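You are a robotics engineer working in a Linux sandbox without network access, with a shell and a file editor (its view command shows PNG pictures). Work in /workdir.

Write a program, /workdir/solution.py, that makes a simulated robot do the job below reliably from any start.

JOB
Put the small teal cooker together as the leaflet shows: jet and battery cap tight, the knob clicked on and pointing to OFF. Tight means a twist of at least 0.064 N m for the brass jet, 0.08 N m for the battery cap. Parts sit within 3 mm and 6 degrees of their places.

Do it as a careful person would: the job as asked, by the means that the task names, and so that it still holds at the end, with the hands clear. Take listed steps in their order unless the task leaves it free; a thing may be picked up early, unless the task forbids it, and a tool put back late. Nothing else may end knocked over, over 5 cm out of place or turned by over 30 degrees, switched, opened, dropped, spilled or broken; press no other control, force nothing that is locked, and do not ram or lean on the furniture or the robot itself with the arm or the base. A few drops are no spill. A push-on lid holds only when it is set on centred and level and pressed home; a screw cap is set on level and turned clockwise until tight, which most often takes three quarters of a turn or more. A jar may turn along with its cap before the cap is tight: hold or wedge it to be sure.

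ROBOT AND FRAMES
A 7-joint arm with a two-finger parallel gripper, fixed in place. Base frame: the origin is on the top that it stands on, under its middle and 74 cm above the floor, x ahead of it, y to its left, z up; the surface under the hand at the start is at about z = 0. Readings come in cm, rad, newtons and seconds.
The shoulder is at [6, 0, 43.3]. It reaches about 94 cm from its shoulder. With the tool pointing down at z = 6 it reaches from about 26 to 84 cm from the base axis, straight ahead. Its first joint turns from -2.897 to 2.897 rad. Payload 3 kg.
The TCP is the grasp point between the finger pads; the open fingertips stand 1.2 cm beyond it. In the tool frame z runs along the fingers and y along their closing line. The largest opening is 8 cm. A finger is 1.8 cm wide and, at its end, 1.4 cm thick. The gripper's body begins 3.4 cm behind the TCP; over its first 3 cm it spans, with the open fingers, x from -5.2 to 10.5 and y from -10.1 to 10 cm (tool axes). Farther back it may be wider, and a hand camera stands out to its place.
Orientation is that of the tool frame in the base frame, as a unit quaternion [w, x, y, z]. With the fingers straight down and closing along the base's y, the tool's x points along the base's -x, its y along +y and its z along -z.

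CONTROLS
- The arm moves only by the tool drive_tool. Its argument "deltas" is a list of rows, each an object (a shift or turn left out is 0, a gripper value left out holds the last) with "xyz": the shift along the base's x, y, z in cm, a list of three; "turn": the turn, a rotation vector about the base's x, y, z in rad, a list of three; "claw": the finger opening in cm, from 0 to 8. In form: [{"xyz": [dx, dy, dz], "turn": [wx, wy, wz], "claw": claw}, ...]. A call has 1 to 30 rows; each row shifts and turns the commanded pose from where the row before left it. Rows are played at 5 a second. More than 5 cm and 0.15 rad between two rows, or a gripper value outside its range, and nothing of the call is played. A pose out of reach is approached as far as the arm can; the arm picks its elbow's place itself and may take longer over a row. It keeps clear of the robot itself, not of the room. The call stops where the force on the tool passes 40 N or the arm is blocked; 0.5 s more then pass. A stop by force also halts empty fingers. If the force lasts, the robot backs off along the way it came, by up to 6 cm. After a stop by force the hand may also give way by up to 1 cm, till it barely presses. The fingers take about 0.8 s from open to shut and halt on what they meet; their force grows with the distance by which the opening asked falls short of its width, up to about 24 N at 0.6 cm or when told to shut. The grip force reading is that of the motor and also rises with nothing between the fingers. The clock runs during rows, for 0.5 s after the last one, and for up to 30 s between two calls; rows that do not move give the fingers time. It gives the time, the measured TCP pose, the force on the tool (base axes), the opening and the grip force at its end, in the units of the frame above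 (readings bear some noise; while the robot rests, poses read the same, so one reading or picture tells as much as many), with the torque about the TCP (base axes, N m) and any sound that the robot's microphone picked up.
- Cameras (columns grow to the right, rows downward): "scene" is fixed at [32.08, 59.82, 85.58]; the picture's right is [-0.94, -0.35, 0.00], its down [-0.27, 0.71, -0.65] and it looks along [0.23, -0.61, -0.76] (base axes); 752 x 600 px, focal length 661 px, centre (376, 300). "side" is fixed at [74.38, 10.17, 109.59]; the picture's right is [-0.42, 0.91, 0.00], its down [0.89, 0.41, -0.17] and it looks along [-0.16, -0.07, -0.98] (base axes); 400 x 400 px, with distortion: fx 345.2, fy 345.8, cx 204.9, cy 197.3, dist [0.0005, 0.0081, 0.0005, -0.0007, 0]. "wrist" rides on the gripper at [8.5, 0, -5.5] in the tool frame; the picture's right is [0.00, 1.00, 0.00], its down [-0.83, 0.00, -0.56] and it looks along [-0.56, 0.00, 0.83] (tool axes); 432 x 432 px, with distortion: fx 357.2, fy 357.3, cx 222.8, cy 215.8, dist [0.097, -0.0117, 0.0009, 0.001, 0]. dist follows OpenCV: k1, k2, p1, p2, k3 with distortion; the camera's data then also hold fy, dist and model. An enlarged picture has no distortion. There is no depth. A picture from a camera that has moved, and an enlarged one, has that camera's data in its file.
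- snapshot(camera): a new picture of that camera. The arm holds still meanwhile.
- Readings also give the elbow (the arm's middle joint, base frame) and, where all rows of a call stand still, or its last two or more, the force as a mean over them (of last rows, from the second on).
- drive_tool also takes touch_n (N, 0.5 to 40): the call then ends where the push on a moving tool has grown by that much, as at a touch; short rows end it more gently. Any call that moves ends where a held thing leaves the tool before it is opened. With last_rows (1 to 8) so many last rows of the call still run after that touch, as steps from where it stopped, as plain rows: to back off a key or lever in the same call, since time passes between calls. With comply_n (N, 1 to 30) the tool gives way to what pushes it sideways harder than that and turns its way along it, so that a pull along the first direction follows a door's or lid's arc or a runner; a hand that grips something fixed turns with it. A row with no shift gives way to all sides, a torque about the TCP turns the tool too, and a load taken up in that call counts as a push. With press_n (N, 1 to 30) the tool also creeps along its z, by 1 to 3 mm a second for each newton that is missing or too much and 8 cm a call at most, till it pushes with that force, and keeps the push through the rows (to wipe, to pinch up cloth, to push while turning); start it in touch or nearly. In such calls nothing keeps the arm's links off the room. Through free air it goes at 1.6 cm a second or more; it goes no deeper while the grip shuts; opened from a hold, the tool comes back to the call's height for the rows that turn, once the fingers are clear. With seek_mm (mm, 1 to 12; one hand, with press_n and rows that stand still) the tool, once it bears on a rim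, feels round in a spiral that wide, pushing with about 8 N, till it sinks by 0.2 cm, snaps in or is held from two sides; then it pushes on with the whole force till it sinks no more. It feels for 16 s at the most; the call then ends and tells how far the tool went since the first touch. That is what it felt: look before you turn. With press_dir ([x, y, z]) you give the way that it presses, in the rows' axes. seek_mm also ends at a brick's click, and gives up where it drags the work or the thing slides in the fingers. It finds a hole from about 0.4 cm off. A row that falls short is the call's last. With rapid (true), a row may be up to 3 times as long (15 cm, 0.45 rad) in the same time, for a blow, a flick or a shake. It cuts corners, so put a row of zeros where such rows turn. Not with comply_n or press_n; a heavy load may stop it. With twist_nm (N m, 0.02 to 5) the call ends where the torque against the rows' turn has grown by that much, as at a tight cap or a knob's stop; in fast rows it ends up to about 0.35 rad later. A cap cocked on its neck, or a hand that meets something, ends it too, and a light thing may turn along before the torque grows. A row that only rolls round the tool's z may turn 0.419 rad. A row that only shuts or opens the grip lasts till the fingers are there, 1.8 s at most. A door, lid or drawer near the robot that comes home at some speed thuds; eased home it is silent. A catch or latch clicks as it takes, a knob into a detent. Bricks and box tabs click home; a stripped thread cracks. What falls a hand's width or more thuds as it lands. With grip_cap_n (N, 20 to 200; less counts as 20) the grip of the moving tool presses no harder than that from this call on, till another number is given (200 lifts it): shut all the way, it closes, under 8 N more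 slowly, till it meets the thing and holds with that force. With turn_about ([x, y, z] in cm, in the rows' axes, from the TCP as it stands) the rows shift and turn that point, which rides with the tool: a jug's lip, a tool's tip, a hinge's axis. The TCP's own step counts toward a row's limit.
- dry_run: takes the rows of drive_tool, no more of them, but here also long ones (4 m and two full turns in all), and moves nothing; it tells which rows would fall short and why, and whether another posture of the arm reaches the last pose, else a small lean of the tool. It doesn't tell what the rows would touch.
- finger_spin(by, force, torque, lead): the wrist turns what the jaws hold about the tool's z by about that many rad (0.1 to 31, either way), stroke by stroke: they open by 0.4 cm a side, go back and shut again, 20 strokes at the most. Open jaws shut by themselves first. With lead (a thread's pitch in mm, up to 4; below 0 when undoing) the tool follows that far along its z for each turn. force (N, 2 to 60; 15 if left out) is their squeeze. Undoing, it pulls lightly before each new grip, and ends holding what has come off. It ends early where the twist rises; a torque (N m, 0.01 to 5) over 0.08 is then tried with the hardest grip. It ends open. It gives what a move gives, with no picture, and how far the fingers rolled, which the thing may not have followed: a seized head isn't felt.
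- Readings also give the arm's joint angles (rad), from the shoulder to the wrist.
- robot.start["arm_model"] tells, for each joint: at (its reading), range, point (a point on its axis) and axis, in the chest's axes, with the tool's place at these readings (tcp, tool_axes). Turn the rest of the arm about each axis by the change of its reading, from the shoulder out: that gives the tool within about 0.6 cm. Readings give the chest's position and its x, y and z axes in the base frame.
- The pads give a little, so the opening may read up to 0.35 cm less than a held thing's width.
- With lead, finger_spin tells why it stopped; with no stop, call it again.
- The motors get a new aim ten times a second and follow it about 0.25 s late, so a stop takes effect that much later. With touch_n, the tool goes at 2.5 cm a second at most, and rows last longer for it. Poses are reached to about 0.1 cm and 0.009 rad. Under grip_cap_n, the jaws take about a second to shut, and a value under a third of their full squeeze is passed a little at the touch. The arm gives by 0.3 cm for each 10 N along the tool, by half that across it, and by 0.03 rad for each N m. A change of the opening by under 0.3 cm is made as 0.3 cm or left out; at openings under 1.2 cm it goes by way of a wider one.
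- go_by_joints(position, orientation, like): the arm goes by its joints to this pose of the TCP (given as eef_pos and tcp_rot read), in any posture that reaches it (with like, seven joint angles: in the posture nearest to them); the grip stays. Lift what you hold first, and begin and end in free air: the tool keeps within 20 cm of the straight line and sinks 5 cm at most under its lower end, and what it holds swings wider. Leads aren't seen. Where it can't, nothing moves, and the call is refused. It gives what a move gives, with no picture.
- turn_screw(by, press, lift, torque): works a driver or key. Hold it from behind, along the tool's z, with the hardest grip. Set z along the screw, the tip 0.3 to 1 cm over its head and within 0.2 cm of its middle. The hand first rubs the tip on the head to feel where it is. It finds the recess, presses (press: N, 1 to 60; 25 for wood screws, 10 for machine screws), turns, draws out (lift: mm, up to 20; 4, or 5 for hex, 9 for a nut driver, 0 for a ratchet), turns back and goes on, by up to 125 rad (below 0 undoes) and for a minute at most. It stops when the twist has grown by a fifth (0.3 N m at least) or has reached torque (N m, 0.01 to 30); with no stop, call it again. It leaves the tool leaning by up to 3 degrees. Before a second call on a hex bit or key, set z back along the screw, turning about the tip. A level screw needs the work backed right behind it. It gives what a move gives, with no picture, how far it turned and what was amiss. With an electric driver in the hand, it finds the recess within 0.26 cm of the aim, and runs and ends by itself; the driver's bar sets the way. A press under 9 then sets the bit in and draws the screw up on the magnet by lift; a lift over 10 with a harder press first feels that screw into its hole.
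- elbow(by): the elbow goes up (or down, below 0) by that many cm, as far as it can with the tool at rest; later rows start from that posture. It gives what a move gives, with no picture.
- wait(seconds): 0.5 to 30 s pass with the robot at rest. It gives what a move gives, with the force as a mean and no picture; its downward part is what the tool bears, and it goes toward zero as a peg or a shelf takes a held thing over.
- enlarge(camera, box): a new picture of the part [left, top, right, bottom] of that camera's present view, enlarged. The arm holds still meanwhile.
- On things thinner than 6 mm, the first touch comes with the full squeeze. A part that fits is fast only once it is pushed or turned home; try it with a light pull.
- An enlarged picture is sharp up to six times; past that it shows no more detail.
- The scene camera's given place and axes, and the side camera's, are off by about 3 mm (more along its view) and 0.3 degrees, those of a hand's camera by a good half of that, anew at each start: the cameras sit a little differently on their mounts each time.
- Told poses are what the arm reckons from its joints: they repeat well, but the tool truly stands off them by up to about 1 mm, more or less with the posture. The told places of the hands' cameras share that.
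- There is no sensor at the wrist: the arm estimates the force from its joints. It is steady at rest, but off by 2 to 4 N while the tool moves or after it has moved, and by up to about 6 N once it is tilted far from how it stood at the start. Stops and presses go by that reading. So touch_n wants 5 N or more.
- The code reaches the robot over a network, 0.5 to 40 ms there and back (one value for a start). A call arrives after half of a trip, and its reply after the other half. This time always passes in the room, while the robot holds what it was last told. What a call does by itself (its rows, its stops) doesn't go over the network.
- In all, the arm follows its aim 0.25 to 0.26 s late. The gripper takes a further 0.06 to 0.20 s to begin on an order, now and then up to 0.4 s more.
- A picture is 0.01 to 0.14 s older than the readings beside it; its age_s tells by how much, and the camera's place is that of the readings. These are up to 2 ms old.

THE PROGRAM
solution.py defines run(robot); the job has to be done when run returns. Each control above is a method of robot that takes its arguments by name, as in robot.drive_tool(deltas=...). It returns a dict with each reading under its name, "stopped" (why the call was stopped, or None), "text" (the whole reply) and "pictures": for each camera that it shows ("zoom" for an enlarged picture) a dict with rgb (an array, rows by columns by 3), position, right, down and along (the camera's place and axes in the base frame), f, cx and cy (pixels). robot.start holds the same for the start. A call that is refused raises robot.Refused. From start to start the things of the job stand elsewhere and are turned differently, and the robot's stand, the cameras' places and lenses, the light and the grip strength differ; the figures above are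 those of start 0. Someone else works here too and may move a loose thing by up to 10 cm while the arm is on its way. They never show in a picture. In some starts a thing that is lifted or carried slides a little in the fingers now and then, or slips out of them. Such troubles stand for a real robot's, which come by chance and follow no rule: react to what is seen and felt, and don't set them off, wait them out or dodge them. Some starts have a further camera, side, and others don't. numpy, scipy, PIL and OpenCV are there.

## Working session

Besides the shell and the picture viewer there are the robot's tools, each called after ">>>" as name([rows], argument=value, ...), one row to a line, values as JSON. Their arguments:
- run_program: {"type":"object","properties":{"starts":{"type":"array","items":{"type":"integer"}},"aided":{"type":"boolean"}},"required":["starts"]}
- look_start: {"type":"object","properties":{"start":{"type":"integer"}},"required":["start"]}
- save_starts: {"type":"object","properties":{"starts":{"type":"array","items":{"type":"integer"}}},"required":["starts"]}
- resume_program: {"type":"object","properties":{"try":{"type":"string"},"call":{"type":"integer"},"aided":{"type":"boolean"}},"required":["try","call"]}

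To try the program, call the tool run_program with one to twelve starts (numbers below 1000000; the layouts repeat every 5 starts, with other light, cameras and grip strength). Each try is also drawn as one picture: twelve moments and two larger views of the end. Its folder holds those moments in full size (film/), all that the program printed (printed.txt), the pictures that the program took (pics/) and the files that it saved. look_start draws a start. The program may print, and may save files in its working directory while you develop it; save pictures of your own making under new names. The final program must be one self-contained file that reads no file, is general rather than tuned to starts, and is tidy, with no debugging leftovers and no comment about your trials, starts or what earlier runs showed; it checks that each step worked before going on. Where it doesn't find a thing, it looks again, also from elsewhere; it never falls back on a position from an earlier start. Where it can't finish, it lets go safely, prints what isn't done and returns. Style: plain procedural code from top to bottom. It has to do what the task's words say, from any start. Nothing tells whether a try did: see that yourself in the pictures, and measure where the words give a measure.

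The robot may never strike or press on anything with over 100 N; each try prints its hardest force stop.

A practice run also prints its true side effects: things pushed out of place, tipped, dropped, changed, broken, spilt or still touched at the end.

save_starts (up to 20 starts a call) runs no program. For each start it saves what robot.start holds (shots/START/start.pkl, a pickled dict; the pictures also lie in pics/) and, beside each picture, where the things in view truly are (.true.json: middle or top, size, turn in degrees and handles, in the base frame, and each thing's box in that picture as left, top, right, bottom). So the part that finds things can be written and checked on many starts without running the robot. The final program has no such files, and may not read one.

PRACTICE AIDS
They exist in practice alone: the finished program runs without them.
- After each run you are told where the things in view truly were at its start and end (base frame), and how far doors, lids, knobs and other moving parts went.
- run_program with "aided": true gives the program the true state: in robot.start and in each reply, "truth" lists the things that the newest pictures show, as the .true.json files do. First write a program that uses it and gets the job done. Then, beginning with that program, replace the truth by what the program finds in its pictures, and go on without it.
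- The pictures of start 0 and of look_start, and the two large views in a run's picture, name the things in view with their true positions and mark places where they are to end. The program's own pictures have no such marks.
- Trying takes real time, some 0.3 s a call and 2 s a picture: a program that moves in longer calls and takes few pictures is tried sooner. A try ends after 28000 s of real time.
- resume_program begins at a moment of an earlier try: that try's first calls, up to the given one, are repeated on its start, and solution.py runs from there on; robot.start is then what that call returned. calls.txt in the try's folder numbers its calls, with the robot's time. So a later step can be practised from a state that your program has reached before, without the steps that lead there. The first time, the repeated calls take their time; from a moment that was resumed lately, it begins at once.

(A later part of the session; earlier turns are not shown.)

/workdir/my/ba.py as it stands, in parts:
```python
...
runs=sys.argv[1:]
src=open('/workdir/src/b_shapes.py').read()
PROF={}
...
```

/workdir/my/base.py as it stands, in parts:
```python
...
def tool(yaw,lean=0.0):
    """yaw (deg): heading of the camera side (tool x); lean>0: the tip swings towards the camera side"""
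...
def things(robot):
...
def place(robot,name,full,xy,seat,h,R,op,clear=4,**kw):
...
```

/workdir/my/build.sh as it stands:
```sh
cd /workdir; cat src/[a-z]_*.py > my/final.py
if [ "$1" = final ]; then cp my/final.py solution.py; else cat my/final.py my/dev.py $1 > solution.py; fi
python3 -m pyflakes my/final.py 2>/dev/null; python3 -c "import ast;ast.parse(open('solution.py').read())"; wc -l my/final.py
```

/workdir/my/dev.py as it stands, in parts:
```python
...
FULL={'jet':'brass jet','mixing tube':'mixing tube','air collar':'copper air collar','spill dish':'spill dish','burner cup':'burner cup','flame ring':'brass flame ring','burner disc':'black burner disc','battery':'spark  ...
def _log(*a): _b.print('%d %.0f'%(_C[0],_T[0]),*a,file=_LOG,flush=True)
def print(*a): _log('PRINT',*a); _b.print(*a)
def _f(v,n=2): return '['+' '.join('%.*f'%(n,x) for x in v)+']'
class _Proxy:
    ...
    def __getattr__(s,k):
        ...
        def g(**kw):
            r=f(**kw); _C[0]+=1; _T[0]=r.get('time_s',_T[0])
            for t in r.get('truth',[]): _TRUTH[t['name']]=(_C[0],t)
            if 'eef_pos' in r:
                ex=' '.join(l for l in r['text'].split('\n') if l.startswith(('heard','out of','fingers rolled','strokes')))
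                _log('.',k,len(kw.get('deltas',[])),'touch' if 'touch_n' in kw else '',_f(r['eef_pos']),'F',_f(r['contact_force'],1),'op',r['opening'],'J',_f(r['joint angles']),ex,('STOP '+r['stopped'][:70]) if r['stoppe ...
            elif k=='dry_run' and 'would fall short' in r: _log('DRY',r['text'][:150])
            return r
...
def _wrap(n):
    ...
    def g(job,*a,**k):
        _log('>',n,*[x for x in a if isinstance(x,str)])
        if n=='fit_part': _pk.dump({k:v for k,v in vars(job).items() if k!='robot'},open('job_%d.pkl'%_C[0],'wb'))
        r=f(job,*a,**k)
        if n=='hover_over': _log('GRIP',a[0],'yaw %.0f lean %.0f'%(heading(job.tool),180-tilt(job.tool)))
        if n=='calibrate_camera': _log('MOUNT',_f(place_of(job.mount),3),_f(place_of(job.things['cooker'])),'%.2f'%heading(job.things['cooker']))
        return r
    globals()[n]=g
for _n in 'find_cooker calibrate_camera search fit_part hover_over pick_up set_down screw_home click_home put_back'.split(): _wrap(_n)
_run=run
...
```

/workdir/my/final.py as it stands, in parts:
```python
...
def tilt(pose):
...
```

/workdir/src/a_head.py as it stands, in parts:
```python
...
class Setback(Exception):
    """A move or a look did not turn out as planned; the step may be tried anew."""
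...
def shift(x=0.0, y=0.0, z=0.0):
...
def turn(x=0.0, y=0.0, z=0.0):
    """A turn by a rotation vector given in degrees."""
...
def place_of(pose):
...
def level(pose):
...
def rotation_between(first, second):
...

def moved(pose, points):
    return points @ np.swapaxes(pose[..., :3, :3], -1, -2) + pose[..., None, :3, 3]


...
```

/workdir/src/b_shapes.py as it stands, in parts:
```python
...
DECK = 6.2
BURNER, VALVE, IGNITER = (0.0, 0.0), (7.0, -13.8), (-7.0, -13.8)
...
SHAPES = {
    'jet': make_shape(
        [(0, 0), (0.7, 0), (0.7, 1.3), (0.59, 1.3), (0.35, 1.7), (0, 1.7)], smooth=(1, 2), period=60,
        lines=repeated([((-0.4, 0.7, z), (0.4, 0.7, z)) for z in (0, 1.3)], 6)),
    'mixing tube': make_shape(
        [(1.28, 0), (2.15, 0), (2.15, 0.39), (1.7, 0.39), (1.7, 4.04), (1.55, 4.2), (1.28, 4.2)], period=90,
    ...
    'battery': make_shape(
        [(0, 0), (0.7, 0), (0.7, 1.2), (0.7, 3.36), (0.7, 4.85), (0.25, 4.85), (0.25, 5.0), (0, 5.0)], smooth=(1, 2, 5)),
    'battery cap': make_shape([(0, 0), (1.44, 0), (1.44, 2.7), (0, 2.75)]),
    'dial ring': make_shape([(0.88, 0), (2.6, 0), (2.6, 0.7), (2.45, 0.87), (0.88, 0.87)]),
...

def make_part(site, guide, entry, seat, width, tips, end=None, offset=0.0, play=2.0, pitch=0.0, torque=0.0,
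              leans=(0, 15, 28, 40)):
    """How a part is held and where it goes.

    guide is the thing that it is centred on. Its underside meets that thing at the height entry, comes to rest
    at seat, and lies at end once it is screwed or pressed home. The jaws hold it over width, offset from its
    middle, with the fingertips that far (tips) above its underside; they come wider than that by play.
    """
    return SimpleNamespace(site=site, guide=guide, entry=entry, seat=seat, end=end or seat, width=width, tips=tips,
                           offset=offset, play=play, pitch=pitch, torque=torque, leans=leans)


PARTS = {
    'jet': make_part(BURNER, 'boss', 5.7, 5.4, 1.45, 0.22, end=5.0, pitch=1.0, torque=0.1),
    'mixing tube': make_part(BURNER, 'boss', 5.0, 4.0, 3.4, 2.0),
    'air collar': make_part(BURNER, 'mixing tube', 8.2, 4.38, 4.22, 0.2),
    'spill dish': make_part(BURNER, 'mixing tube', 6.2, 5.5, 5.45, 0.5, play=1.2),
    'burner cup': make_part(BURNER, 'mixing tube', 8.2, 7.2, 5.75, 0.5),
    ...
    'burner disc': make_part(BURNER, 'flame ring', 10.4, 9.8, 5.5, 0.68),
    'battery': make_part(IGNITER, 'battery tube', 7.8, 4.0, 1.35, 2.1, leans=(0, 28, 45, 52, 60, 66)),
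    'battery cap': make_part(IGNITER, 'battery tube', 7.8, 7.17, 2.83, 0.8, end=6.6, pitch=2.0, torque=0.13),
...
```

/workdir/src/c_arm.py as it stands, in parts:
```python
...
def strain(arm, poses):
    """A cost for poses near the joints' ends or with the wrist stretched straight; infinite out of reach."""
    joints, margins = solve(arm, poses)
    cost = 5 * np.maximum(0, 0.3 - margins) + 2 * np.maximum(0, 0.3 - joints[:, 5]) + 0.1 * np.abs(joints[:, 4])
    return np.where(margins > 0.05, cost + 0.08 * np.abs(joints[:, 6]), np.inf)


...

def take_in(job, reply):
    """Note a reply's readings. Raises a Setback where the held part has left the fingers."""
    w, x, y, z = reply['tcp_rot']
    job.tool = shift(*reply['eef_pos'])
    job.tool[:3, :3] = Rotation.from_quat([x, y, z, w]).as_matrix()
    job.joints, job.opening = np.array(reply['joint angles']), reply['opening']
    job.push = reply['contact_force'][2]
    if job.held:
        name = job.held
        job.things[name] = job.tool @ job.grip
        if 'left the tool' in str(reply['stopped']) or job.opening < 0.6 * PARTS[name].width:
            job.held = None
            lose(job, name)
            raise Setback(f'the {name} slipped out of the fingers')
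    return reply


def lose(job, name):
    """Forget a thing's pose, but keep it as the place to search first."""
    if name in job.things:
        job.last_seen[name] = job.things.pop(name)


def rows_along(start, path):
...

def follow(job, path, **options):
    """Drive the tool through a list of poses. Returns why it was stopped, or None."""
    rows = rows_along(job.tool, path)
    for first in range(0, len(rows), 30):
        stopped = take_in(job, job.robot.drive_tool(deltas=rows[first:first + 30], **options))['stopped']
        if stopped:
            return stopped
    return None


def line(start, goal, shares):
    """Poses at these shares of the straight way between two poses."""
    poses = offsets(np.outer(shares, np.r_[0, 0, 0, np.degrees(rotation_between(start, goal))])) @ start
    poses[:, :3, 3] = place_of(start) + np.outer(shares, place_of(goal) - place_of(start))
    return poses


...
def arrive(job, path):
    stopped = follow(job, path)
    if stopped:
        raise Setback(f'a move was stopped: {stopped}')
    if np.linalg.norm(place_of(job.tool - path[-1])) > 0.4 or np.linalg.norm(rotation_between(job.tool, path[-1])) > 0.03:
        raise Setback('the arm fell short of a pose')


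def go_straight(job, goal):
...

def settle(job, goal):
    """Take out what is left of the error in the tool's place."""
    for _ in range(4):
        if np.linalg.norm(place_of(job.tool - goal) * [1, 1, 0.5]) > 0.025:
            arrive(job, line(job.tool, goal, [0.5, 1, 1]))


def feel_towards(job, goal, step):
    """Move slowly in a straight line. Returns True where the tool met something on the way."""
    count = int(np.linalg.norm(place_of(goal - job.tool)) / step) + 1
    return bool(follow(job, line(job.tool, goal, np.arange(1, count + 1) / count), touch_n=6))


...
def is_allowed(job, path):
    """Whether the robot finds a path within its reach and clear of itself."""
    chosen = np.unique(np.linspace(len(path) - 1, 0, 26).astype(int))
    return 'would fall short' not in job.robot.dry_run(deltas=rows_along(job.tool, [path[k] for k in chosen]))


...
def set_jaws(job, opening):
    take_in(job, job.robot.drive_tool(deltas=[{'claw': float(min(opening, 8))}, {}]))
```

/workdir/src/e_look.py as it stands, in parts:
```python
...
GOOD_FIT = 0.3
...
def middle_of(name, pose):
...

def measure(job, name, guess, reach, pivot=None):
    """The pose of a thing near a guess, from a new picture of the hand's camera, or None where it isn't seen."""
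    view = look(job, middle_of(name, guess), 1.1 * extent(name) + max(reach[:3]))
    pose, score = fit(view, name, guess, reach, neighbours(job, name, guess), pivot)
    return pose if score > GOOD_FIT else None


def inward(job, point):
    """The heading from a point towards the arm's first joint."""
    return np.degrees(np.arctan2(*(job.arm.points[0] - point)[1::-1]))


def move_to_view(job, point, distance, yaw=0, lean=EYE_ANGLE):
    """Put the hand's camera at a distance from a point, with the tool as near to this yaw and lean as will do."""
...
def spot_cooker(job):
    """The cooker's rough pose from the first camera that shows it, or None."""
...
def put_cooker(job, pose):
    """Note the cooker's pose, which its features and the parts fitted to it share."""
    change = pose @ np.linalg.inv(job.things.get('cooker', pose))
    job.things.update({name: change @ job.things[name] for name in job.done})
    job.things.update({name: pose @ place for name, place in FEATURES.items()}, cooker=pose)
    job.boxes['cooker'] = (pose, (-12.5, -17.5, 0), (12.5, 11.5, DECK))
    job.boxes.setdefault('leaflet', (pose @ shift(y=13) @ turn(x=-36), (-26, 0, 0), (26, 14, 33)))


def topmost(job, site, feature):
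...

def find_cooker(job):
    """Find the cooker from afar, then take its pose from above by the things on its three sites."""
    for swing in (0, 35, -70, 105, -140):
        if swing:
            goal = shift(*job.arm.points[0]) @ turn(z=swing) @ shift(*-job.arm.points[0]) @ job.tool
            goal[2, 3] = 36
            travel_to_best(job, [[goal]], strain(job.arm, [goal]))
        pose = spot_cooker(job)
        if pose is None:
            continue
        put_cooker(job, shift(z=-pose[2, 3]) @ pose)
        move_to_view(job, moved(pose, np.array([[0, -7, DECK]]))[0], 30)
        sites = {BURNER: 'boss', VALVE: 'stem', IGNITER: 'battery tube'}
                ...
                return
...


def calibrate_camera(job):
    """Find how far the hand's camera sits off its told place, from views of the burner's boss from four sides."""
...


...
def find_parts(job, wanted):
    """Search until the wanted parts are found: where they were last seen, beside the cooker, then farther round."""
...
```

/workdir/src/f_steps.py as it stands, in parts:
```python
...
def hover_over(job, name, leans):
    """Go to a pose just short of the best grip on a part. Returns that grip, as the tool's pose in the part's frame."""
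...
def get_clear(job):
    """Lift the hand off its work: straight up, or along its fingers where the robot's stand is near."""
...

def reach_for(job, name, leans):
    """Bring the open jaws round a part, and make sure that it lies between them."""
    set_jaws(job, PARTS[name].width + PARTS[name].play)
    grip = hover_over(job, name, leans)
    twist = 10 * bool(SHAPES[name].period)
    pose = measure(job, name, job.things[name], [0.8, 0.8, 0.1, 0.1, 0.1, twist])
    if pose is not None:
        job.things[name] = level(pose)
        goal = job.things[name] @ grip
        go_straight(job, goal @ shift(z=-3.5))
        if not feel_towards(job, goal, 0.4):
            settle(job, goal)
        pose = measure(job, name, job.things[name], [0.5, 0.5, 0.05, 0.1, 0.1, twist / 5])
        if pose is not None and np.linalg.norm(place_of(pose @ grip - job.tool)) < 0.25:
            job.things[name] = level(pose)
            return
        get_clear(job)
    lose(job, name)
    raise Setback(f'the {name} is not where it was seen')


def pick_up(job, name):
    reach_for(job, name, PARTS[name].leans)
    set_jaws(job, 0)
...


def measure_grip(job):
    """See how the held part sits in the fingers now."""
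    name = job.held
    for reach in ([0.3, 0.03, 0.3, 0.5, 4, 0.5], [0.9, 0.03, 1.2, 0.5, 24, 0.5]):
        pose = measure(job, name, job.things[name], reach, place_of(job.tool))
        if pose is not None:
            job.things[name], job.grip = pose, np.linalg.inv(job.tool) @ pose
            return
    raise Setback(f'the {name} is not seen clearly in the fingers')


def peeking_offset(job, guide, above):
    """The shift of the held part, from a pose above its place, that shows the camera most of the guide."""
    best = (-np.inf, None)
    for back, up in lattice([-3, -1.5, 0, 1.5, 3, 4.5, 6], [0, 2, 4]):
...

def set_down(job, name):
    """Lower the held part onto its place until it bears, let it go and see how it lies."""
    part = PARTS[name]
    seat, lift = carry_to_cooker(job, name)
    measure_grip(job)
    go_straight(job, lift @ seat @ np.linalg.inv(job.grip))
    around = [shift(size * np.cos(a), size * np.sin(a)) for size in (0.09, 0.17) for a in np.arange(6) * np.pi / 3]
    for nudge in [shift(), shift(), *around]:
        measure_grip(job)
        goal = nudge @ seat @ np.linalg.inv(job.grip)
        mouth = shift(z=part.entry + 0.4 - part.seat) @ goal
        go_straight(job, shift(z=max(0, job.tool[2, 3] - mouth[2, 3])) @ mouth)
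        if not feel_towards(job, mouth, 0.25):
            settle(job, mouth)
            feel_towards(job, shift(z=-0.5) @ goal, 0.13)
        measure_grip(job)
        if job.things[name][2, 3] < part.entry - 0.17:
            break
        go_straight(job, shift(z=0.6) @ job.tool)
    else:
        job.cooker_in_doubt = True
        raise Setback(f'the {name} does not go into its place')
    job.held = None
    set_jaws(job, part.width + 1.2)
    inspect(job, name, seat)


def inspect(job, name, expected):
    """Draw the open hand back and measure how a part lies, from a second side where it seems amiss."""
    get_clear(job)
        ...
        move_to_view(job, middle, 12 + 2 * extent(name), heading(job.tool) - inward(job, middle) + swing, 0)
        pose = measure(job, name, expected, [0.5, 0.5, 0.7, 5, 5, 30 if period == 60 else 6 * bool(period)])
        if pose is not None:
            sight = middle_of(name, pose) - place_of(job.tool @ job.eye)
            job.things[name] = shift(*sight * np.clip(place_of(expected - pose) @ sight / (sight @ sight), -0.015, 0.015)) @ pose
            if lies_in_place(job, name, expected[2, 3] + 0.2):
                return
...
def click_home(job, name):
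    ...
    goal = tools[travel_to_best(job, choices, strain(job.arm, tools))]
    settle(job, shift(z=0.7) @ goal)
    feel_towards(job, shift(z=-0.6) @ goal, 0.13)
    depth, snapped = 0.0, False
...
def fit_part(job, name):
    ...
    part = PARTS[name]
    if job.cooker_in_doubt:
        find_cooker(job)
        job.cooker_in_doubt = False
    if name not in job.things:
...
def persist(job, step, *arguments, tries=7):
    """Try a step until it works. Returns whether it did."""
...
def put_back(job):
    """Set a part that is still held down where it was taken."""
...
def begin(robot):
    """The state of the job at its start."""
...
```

```bash
cd /workdir
python3 - <<'EOF'
def edit(p):
    global s,path
    path=p; s=open(p).read()
def done(): open(path,'w').write(s)
def rep(a,b):
    global s
    assert s.count(a)>=1,a
    s=s.replace(a,b)
def cut(a,b,new=''):
    global s
    s=s.replace(s[s.index(a):s.index(b)],new)
edit('src/b_shapes.py')
rep("[(0, 0), (0.7, 0), (0.7, 1.2), (0.7, 3.36), (0.7, 4.85), (0.25, 4.85), (0.25, 5.0), (0, 5.0)], smooth=(1, 2, 5))",
    "[(0, 0), (0.7, 0), (0.7, 1.2), (0.7, 3.36), (0.7, 4.8), (0.65, 4.86), (0.26, 4.86), (0.26, 5.0), (0, 5.0)],\n        smooth=(1, 2, 6))")
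rep("[(0, 0), (1.44, 0), (1.44, 2.7), (0, 2.75)]","[(0, 0), (1.43, 0), (1.43, 2.65), (1.32, 2.78), (0, 2.78)]")
done()
edit('src/c_arm.py')
rep("2 * np.maximum(0, 0.3 - joints[:, 5])","5 * np.maximum(0, 0.35 - joints[:, 5])")
cut("def take_in(","def lose(",'''def take_in(job, reply, aim=None):
    """Note a reply's readings. Raises a Setback where the held part has left the fingers.

    Rows count from the commanded pose, job.aim, which the arm meets with a small random error.
    """
    w, x, y, z = reply['tcp_rot']
    job.tool = shift(*reply['eef_pos'])
    job.tool[:3, :3] = Rotation.from_quat([x, y, z, w]).as_matrix()
    job.joints, job.opening = np.array(reply['joint angles']), reply['opening']
    job.push = reply['contact_force'][2]
    is_kept = aim is not None and not reply['stopped'] and is_near(aim, job.tool, 0.15, 1)
    job.aim = line(aim, job.tool, [0.25])[0] if is_kept else job.tool
    if job.held:
        name = job.held
        job.things[name] = job.tool @ job.grip
        if 'left the tool' in str(reply['stopped']) or job.opening < 0.6 * PARTS[name].width:
            job.held = None
            lose(job, name)
            raise Setback(f'the {name} slipped out of the fingers')
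    return reply


''')
cut("def follow(","def line(",'''def follow(job, path, **options):
    """Drive the tool through a list of poses. Returns why it was stopped, or None."""
    for first in range(0, len(path), 30):
        poses = path[first:first + 30]
        stopped = take_in(job, job.robot.drive_tool(deltas=rows_along(job.aim, poses), **options), poses[-1])['stopped']
        if stopped:
            return stopped
    return None


''')
rep("    if np.linalg.norm(place_of(job.tool - path[-1])) > 0.4 or np.linalg.norm(rotation_between(job.tool, path[-1])) > 0.03:","    if not is_near(job.tool, path[-1], 0.4, 2):")
cut("def settle(","def feel_towards(")
rep("touch_n=6","touch_n=9")
rep("job.robot.dry_run(deltas=rows_along(job.tool,","job.robot.dry_run(deltas=rows_along(job.aim,")
rep("deltas=[{'claw': float(min(opening, 8))}, {}]))","deltas=[{'claw': float(min(opening, 8))}, {}]), job.aim)")
done()
edit('src/a_head.py')
rep('''def moved(''','''def is_near(first, second, distance, angle):
    """Whether two poses differ by less than a distance and an angle in degrees."""
    return (np.linalg.norm(place_of(first - second)) < distance
            and np.degrees(np.linalg.norm(rotation_between(first, second))) < angle)


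def moved(''')
done()
edit('src/e_look.py')
rep('''def inward(''','''def drawn_towards(job, name, pose, expected):
    """A measured pose, slid along the line of sight towards the expected one as far as its distance is unsure."""
    sight = middle_of(name, pose) - place_of(job.tool @ job.eye)
    gap = middle_of(name, expected) - middle_of(name, pose)
    return shift(*sight * np.clip(gap @ sight / (sight @ sight), -0.02, 0.02)) @ pose


def inward(''')
rep('''    job.boxes.setdefault('leaflet', (pose @ shift(y=13) @ turn(x=-36), (-26, 0, 0), (26, 14, 33)))
''','''    job.boxes.setdefault('leaflet', (pose @ shift(y=13) @ turn(x=-36), (-26, 0, 0), (26, 14, 33)))
    job.boxes.setdefault('wall', (pose, (-99, 40, 0), (99, 99, 99)))
''')
cut("def find_cooker(","def calibrate_camera(",'''def swing_aside(job, angle):
    """Take the arm out of the cameras' way by turning it gently about its first joint."""
    hub = shift(*job.arm.points[0])
    start = shift(z=max(0, 38 - job.tool[2, 3])) @ job.tool
    go_straight(job, start)
    follow(job, np.array([hub @ turn(z=part) @ np.linalg.inv(hub) @ start for part in np.linspace(0, angle, 15)]), touch_n=12)


def find_cooker(job):
    """Find the cooker from afar, then take its pose from above by the things on its three sites."""
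    for swing in (0, 25, -50, 75):
        if swing:
            swing_aside(job, swing)
        pose = spot_cooker(job)
        if pose is None:
            continue
        put_cooker(job, shift(z=-pose[2, 3]) @ pose)
        move_to_view(job, moved(pose, np.array([[0, -7, DECK]]))[0], 30)
        sites = {BURNER: 'boss', VALVE: 'stem', IGNITER: 'battery tube'}
        names = [topmost(job, site, feature) for site, feature in sites.items()]
        seen = [measure(job, name, job.things[name], [1.8, 1.8, 0.02, 0.1, 0.1, 0]) for name in names]
        if all(place is not None for place in seen):
            ours, theirs = np.array(list(sites)) @ [1, 1j], np.array([place[:2, 3] for place in seen]) @ [1, 1j]
            yaw = np.angle(np.vdot(ours - ours.mean(), theirs - theirs.mean()))
            origins = theirs - ours * np.exp(1j * yaw)
            if np.abs(origins - origins.mean()).max() < 0.3:
                put_cooker(job, shift(origins.mean().real, origins.mean().imag) @ turn(z=np.degrees(yaw)))
                return
    raise Setback('the cooker was not found')


''')
done()
edit('src/f_steps.py')
cut("def reach_for(","def pick_up(",'''def reach_for(job, name, leans):
    """Bring the open jaws round a part, and make sure that it lies between them."""
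    set_jaws(job, PARTS[name].width + PARTS[name].play)
    grip = hover_over(job, name, leans)
    for reach, twist in ((0.8, 10), (0.5, 2), (0.4, 2)):
        pose = measure(job, name, job.things[name], [reach, reach, 0.005, 0.1, 0.1, twist * bool(SHAPES[name].period)])
        if pose is None:
            break
        job.things[name] = level(pose)
        goal = job.things[name] @ grip
        if is_near(job.tool, goal, 0.2, 3):
            return
        if not is_near(job.tool, goal, 4, 180):
            go_straight(job, goal @ shift(z=-3.5))
        feel_towards(job, goal, 0.4)
    get_clear(job)
    lose(job, name)
    raise Setback(f'the {name} is not where it was seen')


''')
cut("def measure_grip(","def peeking_offset(",'''def measure_grip(job):
    """See whether the held part has slid in the fingers, and if so, how it sits now."""
    name, expected = job.held, job.things[job.held]
    for reach in ([0.3, 0.03, 0.3, 0.5, 4, 0.5], [0.9, 0.03, 1.2, 0.5, 24, 0.5]):
        pose = measure(job, name, expected, reach, place_of(job.tool))
        if pose is not None:
            pose = drawn_towards(job, name, pose, expected)
            if not is_near(pose, expected, 0.1, 2):
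                job.things[name], job.grip = pose, np.linalg.inv(job.tool) @ pose
            return
    raise Setback(f'the {name} is not seen clearly in the fingers')


''')
cut("def set_down(","def inspect(",'''def set_down(job, name):
    """Lower the held part onto its place until it bears, let it go and see how it lies."""
    part = PARTS[name]
    seat, lift = carry_to_cooker(job, name)
    measure_grip(job)
    go_straight(job, lift @ seat @ np.linalg.inv(job.grip))
    for attempt in range(4):
        goal = seat @ np.linalg.inv(job.grip)
        mouth = shift(z=part.entry + 0.4 - part.seat) @ goal
        go_straight(job, shift(z=max(0, job.tool[2, 3] - mouth[2, 3])) @ mouth)
        feel_towards(job, mouth, 0.3)
        feel_towards(job, shift(z=-0.5) @ goal, 0.13)
        measure_grip(job)
        if job.things[name][2, 3] > part.entry - 0.17:
            reply = take_in(job, job.robot.drive_tool(deltas=[{}] * 5, press_n=10, seek_mm=4, press_dir=[0, 0, -1]))
            print(reply['text'])
            measure_grip(job)
        if job.things[name][2, 3] < part.entry - 0.17:
            break
        go_straight(job, shift(z=0.6) @ job.tool)
    else:
        job.cooker_in_doubt = True
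        raise Setback(f'the {name} does not go into its place')
    job.held = None
    set_jaws(job, part.width + 1.2)
    inspect(job, name, seat)


''')
rep('''            sight = middle_of(name, pose) - place_of(job.tool @ job.eye)
            job.things[name] = shift(*sight * np.clip(place_of(expected - pose) @ sight / (sight @ sight), -0.015, 0.015)) @ pose
''','''            job.things[name] = drawn_towards(job, name, pose, expected)
''')
rep("    settle(job, shift(z=0.7) @ goal)\n","    go_straight(job, shift(z=0.7) @ goal)\n")
rep('''    if job.cooker_in_doubt:
        find_cooker(job)''','''    if job.cooker_in_doubt:
        put_back(job)
        find_cooker(job)''')
done()
EOF
cat > my/x3.py <<'EOF'

_ctc=carry_to_cooker
def carry_to_cooker(job,name):
    seat,lift=_ctc(job,name)
    return shift(0.2,-0.12)@seat,lift
def _run(robot):
    job = begin(robot)
    if persist(job, find_cooker, tries=2) and persist(job, calibrate_camera, tries=3):
        find_parts(job, list(PARTS))
        for name in ('jet','mixing tube','air collar','battery','battery cap','dial ring','knob'):
            def step(job,name):
                if name not in job.things: find_parts(job,[name])
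                if not job.held: pick_up(job,name)
                set_down(job,name); job.done.append(name)
            persist(job,step,name,tries=2)
EOF
sed -i "s/if l.startswith(('heard','out of','fingers rolled','strokes'))/if l.startswith(('heard','out of','fingers rolled','strokes','seek','felt','press'))/" my/dev.py
sh my/build.sh my/x3.py; (for i in $(seq 40); do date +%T; top -bn1 | sed -n '1p;8,11p'; sleep 10; done > my/top.txt 2>&1 &)
```

```text
1141 my/final.py
```

>>> run_program(starts=[5,6], aided=true)

```text
start 5: the program ran to its end; ended at 252 s after 212 calls; force stops 0; side effects: none; picture: runs/023_start5/film.png
truly, at the start (base frame, cm): small teal cooker middle [49.9, -8.3, 4.2], turned 136.0 degrees; mixing tube middle [39.9, 11.6, 3.1], turned 138.0 degrees; copper air collar middle [33.7, 16.9, 1.7], turned 138.0 degrees; spill dish middle [27.7, 5.4, 1.8], turned 138.0 degrees; burner cup middle [26.2, 22.3, 2.1], turned 138.0 degrees; brass flame ring middle [42.1, 19.8, 1.9], turned 138.0 degrees; black burner disc middle [35.0, 25.9, 1.7], turned 138.0 degrees; black pot rest middle [65.6, -31.6, 4.3], turned 135.0 degrees; spark battery middle [15.4, 11.0, 3.5], turned 138.0 degrees; chrome dial ring middle [83.0, -25.7, 1.5], turned 135.0 degrees; brass jet middle [71.0, -13.7, 1.9], turned 135.0 degrees; battery cap middle [20.0, 16.0, 2.4], turned 138.0 degrees; pointer knob middle [76.9, -19.6, 2.3], turned 135.0 degrees; cooker leaflet middle [29.3, -29.4, 13.3], turned 132.0 degrees; cooker parts board middle [30.0, 14.0, 1.1], turned 138.0 degrees
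truly, at the end (base frame, cm): small teal cooker middle [50.0, -8.3, 4.2], turned 136.0 degrees; mixing tube middle [48.7, -9.7, 6.1], turned 46.0 degrees; copper air collar middle [48.8, -9.8, 5.1], turned 92.0 degrees; spill dish middle [27.7, 5.4, 1.8], turned 138.0 degrees; burner cup middle [26.2, 22.3, 2.1], turned 138.0 degrees; brass flame ring middle [42.1, 19.8, 1.9], turned 138.0 degrees; black burner disc middle [35.0, 25.9, 1.7], turned 138.0 degrees; black pot rest middle [65.6, -31.6, 4.3], turned 135.0 degrees; spark battery middle [63.3, -4.7, 6.5], turned 170.0 degrees; chrome dial ring middle [53.2, 5.0, 6.7], turned -33.0 degrees; brass jet middle [48.7, -9.7, 6.3], turned -165.0 degrees; battery cap middle [63.3, -4.6, 8.6], turned 108.0 degrees; pointer knob middle [53.2, 5.1, 8.6], turned 135.0 degrees; cooker parts board middle [30.0, 14.0, 1.1], turned 138.0 degrees; cooker parts board middle [69.4, -27.7, 0.5], turned 135.0 degrees; cooker leaflet middle [29.3, -29.4, 13.3], turned 132.0 degrees
-4.72, 9.3]
tcp_rot: [-0.43, -0.237, 0.863, -0.115]
contact_force: [-0.1, 0.3, 0.8]
mean force: [-1.55, 0.82, 5.03]
ft_torque: [-0.19, -0.02, 0.01]
opening: 1.32
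grip_force: 39.7
joint angles: [0.264, 1.182, -0.316, 1.18, -0.115, 1.635, -0.482]
elbow: [37.8, 5.9, 48.0]
joints allow a turn about the tool's z of: [2.967, -3.491]
the tool went since the first touch: [-0.14, 0.05, -2.05]
chest position: [-0.0, 0.02, 43.29]
chest axes: [[1.0, 0.0, 0.0], [0.0, 1.0, 0.0], [0.0, 0.0, 1.0]]
stopped in row 5: it sank and bears again, or is held from two sides; the commanded pose is now the measured one
time_s: 183.9
eef_pos: [63.25, -4.62, 9.52]
tcp_rot: [-0.342, -0.008, 0.94, -0.001]
contact_force: [-0.7, -0.1, 2.3]
mean force: [-1.24, -0.7, 7.56]
ft_torque: [-0.17, -0.02, 0.04]
opening: 2.82
grip_force: 40.6
joint angles: [0.11, 1.038, -0.234, 1.347, 0.14, 1.475, -0.164]
elbow: [37.29, 1.48, 52.39]
joints allow a turn about the tool's z of: [2.443, -3.84]
the tool went since the first touch: [-0.24, 0.19, -0.59]
chest position: [-0.0, 0.02, 43.29]
chest axes: [[1.0, 0.0, 0.0], [0.0, 1.0, 0.0], [0.0, 0.0, 1.0]]
stopped in row 5: it sank and bears again, or is held from two sides; the commanded pose is now the measured one
time_s: 219.7
eef_pos: [53.31, 5.04, 8.12]
tcp_rot: [-0.132, -0.006, 0.991, 0.0]
contact_force: [-0.1, 0.7, -0.2]
mean force: [-0.79, 1.23, 6.45]
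ft_torque: [-0.06, 0.03, -0.01]
opening: 5.04
grip_force: 37.5
joint angles: [0.267, 0.62, -0.145, 2.215, 0.215, 0.586, -0.068]
elbow: [30.4, 5.48, 64.31]
joints allow a turn about the tool's z of: [2.618, -4.363]
the tool went since the first touch: [-0.35, 0.04, -0.92]
chest position: [-0.0, 0.02, 43.29]
chest axes: [[1.0, 0.0, 0.0], [0.0, 1.0, 0.0], [0.0, 0.0, 1.0]]
stopped in row 5: it sank and bears again, or is held from two sides; the commanded pose is now the measured one
time_s: 247.6
eef_pos: [53.28, 5.14, 10.09]
tcp_rot: [-0.121, -0.382, 0.915, -0.051]
contact_force: [0.4, -0.2, 2.0]
mean force: [-0.87, -0.11, 6.74]
ft_torque: [0.09, 0.12, -0.06]
opening: 1.21
grip_force: 39.9
joint angles: [0.286, 0.553, -0.136, 2.274, -0.162, 0.539, -0.482]
elbow: [28.88, 5.59, 65.91]
joints allow a turn about the tool's z of: [3.316, -3.665]
the tool went since the first touch: [-0.26, 0.1, -1.02]
chest position: [-0.0, 0.02, 43.29]
chest axes: [[1.0, 0.0, 0.0], [0.0, 1.0, 0.0], [0.0, 0.0, 1.0]]
stopped in row 5: it sank and bears again, or is held from two sides; the commanded pose is now the measured one

start 6: the program ran to its end; ended at 245 s after 223 calls; force stops 0; side effects: none; picture: runs/023_start6/film.png
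truly, at the start (base frame, cm): small teal cooker middle [28.3, -40.1, 4.2], turned 87.0 degrees; mixing tube middle [33.9, -20.9, 3.1], turned 90.0 degrees; copper air collar middle [33.7, -12.7, 1.7], turned 90.0 degrees; spill dish middle [21.1, -16.0, 1.8], turned 90.0 degrees; burner cup middle [32.6, -3.6, 2.1], turned 90.0 degrees; brass flame ring middle [41.5, -17.0, 1.9], turned 90.0 degrees; black burner disc middle [41.3, -7.6, 1.7], turned 90.0 degrees; black pot rest middle [23.2, -68.2, 4.3], turned 90.0 degrees; spark battery middle [17.0, -3.2, 3.5], turned 90.0 degrees; chrome dial ring middle [39.8, -76.3, 1.5], turned 90.0 degrees; brass jet middle [39.6, -59.3, 1.9], turned 90.0 degrees; battery cap middle [23.8, -3.1, 2.4], turned 90.0 degrees; pointer knob middle [39.7, -67.6, 2.3], turned 90.0 degrees; cooker leaflet middle [-1.7, -40.5, 13.3], turned 84.0 degrees
truly, at the end (base frame, cm): small teal cooker middle [28.3, -40.1, 4.2], turned 87.0 degrees; mixing tube middle [26.6, -40.0, 6.1], turned 88.0 degrees; copper air collar middle [26.6, -40.0, 5.1], turned 62.0 degrees; spill dish middle [21.1, -16.0, 1.8], turned 90.0 degrees; burner cup middle [32.6, -3.6, 2.1], turned 90.0 degrees; brass flame ring middle [41.5, -17.0, 1.9], turned 90.0 degrees; black burner disc middle [41.3, -7.6, 1.7], turned 90.0 degrees; black pot rest middle [23.2, -68.2, 4.3], turned 90.0 degrees; spark battery middle [39.9, -47.7, 6.5], turned 105.0 degrees; chrome dial ring middle [40.6, -33.6, 6.7], turned -79.0 degrees; brass jet middle [26.5, -40.0, 6.3], turned 159.0 degrees; battery cap middle [39.9, -47.6, 8.6], turned 59.0 degrees; pointer knob middle [40.7, -33.6, 8.6], turned 87.0 degrees; cooker parts board middle [29.1, -11.9, 1.1], turned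 90.0 degrees; cooker parts board middle [28.7, -68.2, 0.5], turned 90.0 degrees; cooker leaflet middle [-1.7, -40.5, 13.3], turned 84.0 degrees
contact_force: [0.4, -1.6, 2.3]
mean force: [-1.66, 0.94, 8.08]
ft_torque: [0.19, 0.01, 0.05]
opening: 3.36
grip_force: 32.6
joint angles: [-1.192, 0.648, 0.031, 2.168, 0.295, 0.782, 0.232]
elbow: [15.68, -23.68, 63.48]
joints allow a turn about the tool's z of: [2.269, -4.712]
the tool went since the first touch: [-0.1, 0.07, -0.79]
chest position: [0.0, 0.01, 43.3]
chest axes: [[1.0, 0.0, 0.0], [0.0, 1.0, 0.0], [0.0, 0.0, 1.0]]
stopped in row 5: it sank and bears again, or is held from two sides; the commanded pose is now the measured one
time_s: 134.3
eef_pos: [39.93, -47.66, 9.21]
tcp_rot: [-0.503, 0.022, 0.864, 0.012]
contact_force: [-2.9, 0.4, 5.4]
mean force: [-3.23, 1.03, 8.69]
ft_torque: [-0.16, -0.5, 0.1]
opening: 1.28
grip_force: 33.0
joint angles: [-0.717, 1.192, -0.04, 1.161, -0.562, 1.689, -0.489]
elbow: [30.19, -21.51, 47.31]
joints allow a turn about the tool's z of: [3.142, -3.316]
the tool went since the first touch: [-0.17, 0.17, -2.08]
chest position: [0.0, 0.01, 43.3]
chest axes: [[1.0, 0.0, 0.0], [0.0, 1.0, 0.0], [0.0, 0.0, 1.0]]
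stopped in row 5: it sank and bears again, or is held from two sides; the commanded pose is now the measured one
Setback: the battery cap is not where it was seen.
time_s: 177.3
eef_pos: [39.92, -47.63, 9.55]
tcp_rot: [-0.312, 0.383, 0.859, 0.136]
contact_force: [-1.2, -2.0, 4.1]
mean force: [-1.8, -0.94, 9.31]
ft_torque: [-0.02, -0.23, -0.09]
opening: 2.8
grip_force: 33.3
joint angles: [-0.951, 1.052, 0.03, 1.288, -0.089, 1.496, -0.051]
elbow: [24.51, -25.49, 51.8]
joints allow a turn about the tool's z of: [2.443, -3.84]
the tool went since the first touch: [-0.2, 0.28, -0.59]
chest position: [0.0, 0.01, 43.3]
chest axes: [[1.0, 0.0, 0.0], [0.0, 1.0, 0.0], [0.0, 0.0, 1.0]]
stopped in row 5: it sank and bears again, or is held from two sides; the commanded pose is now the measured one
time_s: 241.1
eef_pos: [40.58, -33.66, 10.08]
tcp_rot: [-0.131, 0.023, 0.991, 0.002]
contact_force: [-1.2, -0.7, 2.6]
mean force: [-2.21, 0.12, 7.91]
ft_torque: [0.03, -0.17, 0.0]
opening: 1.24
grip_force: 33.2
joint angles: [-0.742, 0.557, -0.007, 2.25, -0.316, 0.557, -0.414]
elbow: [23.5, -16.09, 65.82]
joints allow a turn about the tool's z of: [3.316, -3.665]
the tool went since the first touch: [-0.14, 0.09, -0.97]
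chest position: [0.0, 0.01, 43.3]
chest axes: [[1.0, 0.0, 0.0], [0.0, 1.0, 0.0], [0.0, 0.0, 1.0]]
stopped in row 5: it sank and bears again, or is held from two sides; the commanded pose is now the measured one
```

```bash
cd /workdir; sed -n '31,42p' my/top.txt | cut -c1-90; cat > my/sl.sh <<'EOF'
# slides: in-hand errors against truth, setbacks
for d in $(ls -d /workdir/runs/$1*); do echo "== $(basename $d) $(grep END $d/log.txt)"; grep -E "PRINT (Setback|Not|One)|CRASH|Error|passed its|DRY|HELD" $d/log.txt | cut -c1-${C:-150}; done
EOF
python3 - <<'EOF'
p='/workdir/my/dev.py'; s=open(p).read()
s=s.replace("        if n=='hover_over':","""        if n=='measure_grip' and job.held:
            tr=_TRUTH.get(FULL[job.held])
            if tr and tr[0]==_C[0]:
                e=place_of(job.things[job.held])-np.r_[tr[1]['centre'][:2],tr[1]['foot_top_z'][0]]
                _log('HELD' if abs(e).max()>.2 or tr[1]['tilt']>2 or not is_near(job.grip,_g,.001,.01) else 'held',job.held,'err',_f(e),'true tilt',tr[1]['tilt'],'est tilt %.1f'%tilt(job.things[job.held]),'change',_f(place_of(np.linalg.inv(_g)@job.grip)))
        if n=='hover_over':""").replace("        r=f(job,*a,**k)\n","        _g=job.grip; r=f(job,*a,**k)\n").replace("'find_cooker calibrate_camera","'measure_grip find_cooker calibrate_camera").replace("        _log('>',n,*[x for x in a if isinstance(x,str)])","        if n!='measure_grip': _log('>',n,*[x for x in a if isinstance(x,str)])")
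open(p,'w').write(s)
EOF
grep -hE "measure_grip|inspect" runs/023_start6/log.txt | sed 's/ d \[[^]]*\] t [0-9.]*//' | cut -c1-140 | awk 'NR>9'
```

```text
19:33:11
top - 19:33:12 up  2:22,  0 users,  load average: 0.23, 0.13, 0.24
 3761 agent     20   0  532192 142520  59704 R  99.2   3.5   0:05.09 python3.13
    1 root      10 -10   67424  14880   9968 S   0.0   0.4   0:26.96 process_a+
    2 root      20   0       0      0      0 S   0.0   0.0   0:00.00 kthreadd
    3 root      20   0       0      0      0 S   0.0   0.0   0:00.00 pool_work+
19:33:22
top - 19:33:22 up  2:22,  0 users,  load average: 0.27, 0.14, 0.24
    1 root      10 -10   68032  15484   9968 S   0.0   0.4   0:27.01 process_a+
    2 root      20   0       0      0      0 S   0.0   0.0   0:00.00 kthreadd
    3 root      20   0       0      0      0 S   0.0   0.0   0:00.00 pool_work+
    4 root       0 -20       0      0      0 I   0.0   0.0   0:00.00 kworker/R+
109 108 FIT v43 inspect |air collar| s 0.31 [26.50 -40.06 4.19] yaw 117.4 tilt 0.9 TRUE err [-0.10 0.04 -2.61] tilt 13 yaw 58.0
124 124 FIT v47 measure_grip |battery| s 0.74 [44.44 -47.83 8.54] yaw 177.1 tilt 0.3 TRUE err [-0.06 -0.03 -0.16] tilt 0 yaw 88.0
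129 130 FIT v48 measure_grip |battery| s 0.77 [40.11 -47.81 7.92] yaw 177.3 tilt 0.1 TRUE err [-0.09 -0.01 0.12] tilt 0 yaw 88.0
131 134 FIT v49 measure_grip |battery| s 0.78 [39.89 -47.66 5.80] yaw 177.2 tilt 0.9 TRUE err [-0.11 -0.06 0.10] tilt 0 yaw 88.0
136 140 FIT v50 inspect |battery| s 0.50 [39.86 -47.69 4.10] yaw 177.3 tilt 0.7 TRUE err [-0.14 0.01 0.10] tilt 0 yaw 89.0
160 165 FIT v57 measure_grip |battery cap| s 0.40 [42.89 -51.03 9.84] yaw 132.2 tilt 1.3 TRUE err [-0.01 -0.03 -0.06] tilt 0 yaw 59.0
165 171 FIT v58 measure_grip |battery cap| s 0.42 [40.11 -47.89 7.90] yaw 132.4 tilt 0.1 TRUE err [-0.09 0.01 0.10] tilt 0 yaw 59.0
167 177 FIT v59 measure_grip |battery cap| s 0.42 [39.88 -47.61 7.35] yaw 132.3 tilt 0.1 TRUE err [-0.02 -0.01 0.15] tilt 0 yaw 59.0
172 182 FIT v60 inspect |battery cap| s 0.56 [39.82 -47.53 7.44] yaw 132.3 tilt 0.5 TRUE err [-0.08 0.07 0.24] tilt 0 yaw 59.0
186 204 FIT v64 measure_grip |dial ring| s 0.53 [42.54 -35.80 9.25] yaw 132.1 tilt 0.1 TRUE err [-0.06 -0.00 0.05] tilt 0 yaw -78.0
191 211 FIT v65 measure_grip |dial ring| s 0.23 [40.83 -33.93 6.87] yaw 132.1 tilt 0.7 TRUE err [0.03 -0.03 0.87] tilt 15 yaw -80.0
192 211 FIT v66 measure_grip |dial ring| s 0.52 [40.73 -33.84 7.02] yaw 132.1 tilt 15.3 TRUE err [-0.07 0.06 1.02] tilt 15 yaw -80.0
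197 216 FIT v67 inspect |dial ring| s 0.63 [40.61 -33.64 6.27] yaw 132.3 tilt 0.1 TRUE err [0.01 -0.04 0.07] tilt 0 yaw -79.0
211 231 FIT v71 measure_grip |knob| s 0.63 [43.46 -33.77 9.24] yaw 177.5 tilt 0.4 TRUE err [-0.04 0.03 0.04] tilt 0 yaw 87.0
216 237 FIT v72 measure_grip |knob| s 0.68 [40.79 -33.76 8.20] yaw 177.4 tilt 0.3 TRUE err [-0.01 -0.06 0.00] tilt 0 yaw 87.0
218 241 FIT v73 measure_grip |knob| s 0.70 [40.63 -33.68 7.26] yaw 177.4 tilt 0.2 TRUE err [-0.07 -0.08 -0.04] tilt 0 yaw 87.0
223 245 FIT v74 inspect |knob| s 0.70 [40.65 -33.68 7.30] yaw 177.5 tilt 0.0 TRUE err [-0.05 -0.08 0.00] tilt 0 yaw 87.0
```

```bash
cd /workdir && awk '/> set_down air collar/{f=1} f' runs/023_start6/log.txt | grep -vE "^[a-z]|^ |^$| fit v" | sed 's/ J \[.*\]//; s/ d \[[^]]*\] t [0-9.]*//' | cut -c1-150 | head -20; python3 my/sf.py 4 023_start6:41,42,43,66
```

```text
95 95 > set_down air collar
97 98 . drive_tool 12  [27.12 -41.32 10.74] F [-0.2 -1.8 0.2] op 4.16  
98 98 FIT v40 carry_to_cooker |mixing tube| s 0.60 [26.51 -40.05 3.99] yaw 87.4 tilt 0.1 TRUE err [-0.09 -0.05 -0.01] tilt 0 yaw 88.0
99 98 FIT v41 measure_grip |air collar| s 0.62 [27.12 -41.39 9.09] yaw 117.6 tilt 0.3 TRUE err [-0.08 0.01 -0.01] tilt 0 yaw 58.0
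100 100 . drive_tool 3  [26.69 -40.20 10.74] F [0.0 -3.8 0.6] op 4.16  
101 101 . drive_tool 3  [26.68 -40.20 10.72] F [0.1 -3.8 0.6] op 4.16  
102 102 . drive_tool 2 touch [26.67 -40.17 10.28] F [-0.6 -0.9 1.7] op 4.16  
103 104 . drive_tool 30 touch [26.65 -40.15 9.52] F [0.8 -0.3 1.5] op 4.16  STOP stopped in row 9: the force on the tool changed by as much as was ask
104 104 FIT v42 measure_grip |air collar| s 0.63 [26.60 -40.14 7.82] yaw 117.0 tilt 4.2 TRUE err [0.00 0.06 0.22] tilt 5 yaw 58.0
105 105 . drive_tool 2  [26.65 -40.15 9.52] F [0.9 -0.3 1.8] op 5.44  
106 106 . drive_tool 3  [26.70 -40.19 12.25] F [-0.5 -1.6 0.3] op 5.44  
108 108 . drive_tool 4  [27.46 -41.66 13.06] F [-1.3 -0.5 -0.5] op 5.44  
109 108 FIT v43 inspect |air collar| s 0.31 [26.50 -40.06 4.19] yaw 117.4 tilt 0.9 TRUE err [-0.10 0.04 -2.61] tilt 13 yaw 58.0
109 108 > pick_up battery
110 110 . drive_tool 2  [27.45 -41.65 13.05] F [-0.9 -0.3 -0.7] op 3.36  
110 110 > hover_over battery
111 110 DRY would fall short: row 15, 16 (row 15: the arm would meet the robot's body; short by 1.4 cm and 0.0 rad; no clear posture reaches the last 
113 113 . drive_tool 14  [21.84 -3.24 8.77] F [-1.7 -0.9 1.8] op 3.36  
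113 113 GRIP battery yaw 180 lean 60
114 113 FIT v44 reach_for |battery| s 0.58 [17.00 -3.22 1.00] yaw 180.0 tilt 0.0 TRUE err [0.00 -0.02 0.00] tilt 0 yaw 90.0
```

View /workdir/my/m.png

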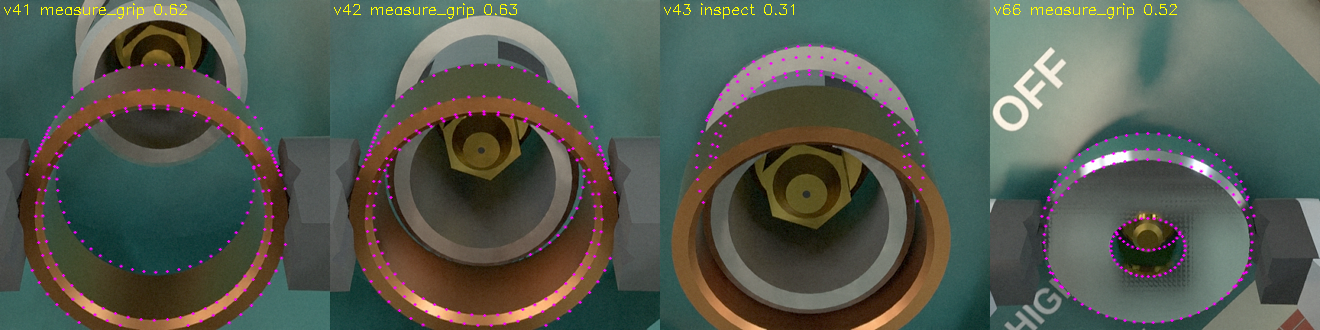

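```bash
cd /workdir && cat > my/ed.py <<'EOF'
class E:
    def __init__(s,p): s.p='/workdir/src/'+p; s.s=open(s.p).read()
    def rep(s,a,b):
        assert s.s.count(a)>=1,a
        s.s=s.s.replace(a,b); s.w(); return s
    def cut(s,a,b,new=''):
        i=s.s.index(a); j=s.s.index(b,i) if b else len(s.s)
        s.s=s.s[:i]+new+s.s[j:]; s.w(); return s
    def w(s): open(s.p,'w').write(s.s)
EOF
python3 - <<'EOF'
import sys; sys.path.insert(0,'my')
from ed import E
e=E('f_steps.py')
e.cut("def set_down(","def inspect(",'''def set_down(job, name):
    """Lower the held part onto its place until it bears, let it go and see how it lies.

    Where it bears too high, the tool feels round for the way in.
    """
    part = PARTS[name]
    seat, lift = carry_to_cooker(job, name)
    measure_grip(job)
    for _ in range(3):
        goal = seat @ np.linalg.inv(job.grip)
        go_straight(job, lift @ goal)
        feel_towards(job, shift(z=part.entry + 0.4 - part.seat) @ goal, 0.3)
        feel_towards(job, shift(z=-0.5) @ goal, 0.13)
        measure_grip(job)
        if job.things[name][2, 3] > part.release:
            take_in(job, job.robot.drive_tool(deltas=[{}] * 5, press_n=10, seek_mm=4, press_dir=[0, 0, -1]))
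            measure_grip(job)
        if job.things[name][2, 3] < part.release:
            job.held = None
            set_jaws(job, part.width + 1.2)
            inspect(job, name, seat)
            return
        get_clear(job)
        measure_grip(job)
    job.cooker_in_doubt = True
    raise Setback(f'the {name} does not go into its place')


''')
e.rep("pose = measure(job, name, expected, [0.5, 0.5, 0.7, 5, 5, 30 if period == 60 else 6 * bool(period)])","pose = measure(job, name, expected, [0.5, 0.5, 0.7, 5, 5, 30 if period == 60 else 6 * bool(period)], least=0.4)")
e=E('e_look.py')
e.rep("def measure(job, name, guess, reach, pivot=None):","def measure(job, name, guess, reach, pivot=None, least=GOOD_FIT):").rep("    return pose if score > GOOD_FIT else None","    return pose if score > least else None")
e=E('b_shapes.py')
e.cut("def make_part(","PARTS = {",'''def make_part(site, guide, entry, seat, width, tips, release=None, end=None, offset=0.0, play=2.0, pitch=0.0,
              torque=0.0, leans=(0, 15, 28, 40)):
    """How a part is held and where it goes.

    guide is the thing that it is centred on. Its underside meets that thing at the height entry, may be let go
    below release, comes to rest at seat, and lies at end once it is screwed or pressed home. The jaws hold it
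    over width, offset from its middle, with the fingertips that far (tips) above its underside; they come wider
    than that by play.
    """
    return SimpleNamespace(site=site, guide=guide, entry=entry, seat=seat, release=release or seat + 0.3, end=end or seat,
                           width=width, tips=tips, offset=offset, play=play, pitch=pitch, torque=torque, leans=leans)


''')
e.rep("1.45, 0.22, end=5.0","1.45, 0.22, release=5.55, end=5.0").rep("1.35, 2.1, leans","1.35, 2.1, release=6.4, leans")
EOF
cat > my/x4.py <<'EOF'

_fp=find_parts; _NF=[0]
def find_parts(job,wanted):
    _fp(job,wanted)
    if any(n not in job.things for n in wanted): raise SystemExit('dev: not found')
_run0=_run
def _run(robot):
    try: _run0(robot)
    except SystemExit as e: print('Not done:',e)
_pr=print
def print(*a):
    _log('PRINT',*a)
    if not str(a[0]).endswith('in place.'): _b.print(str(a[0])[:110])
EOF
sh my/build.sh my/x4.py
```

```text
1142 my/final.py
```

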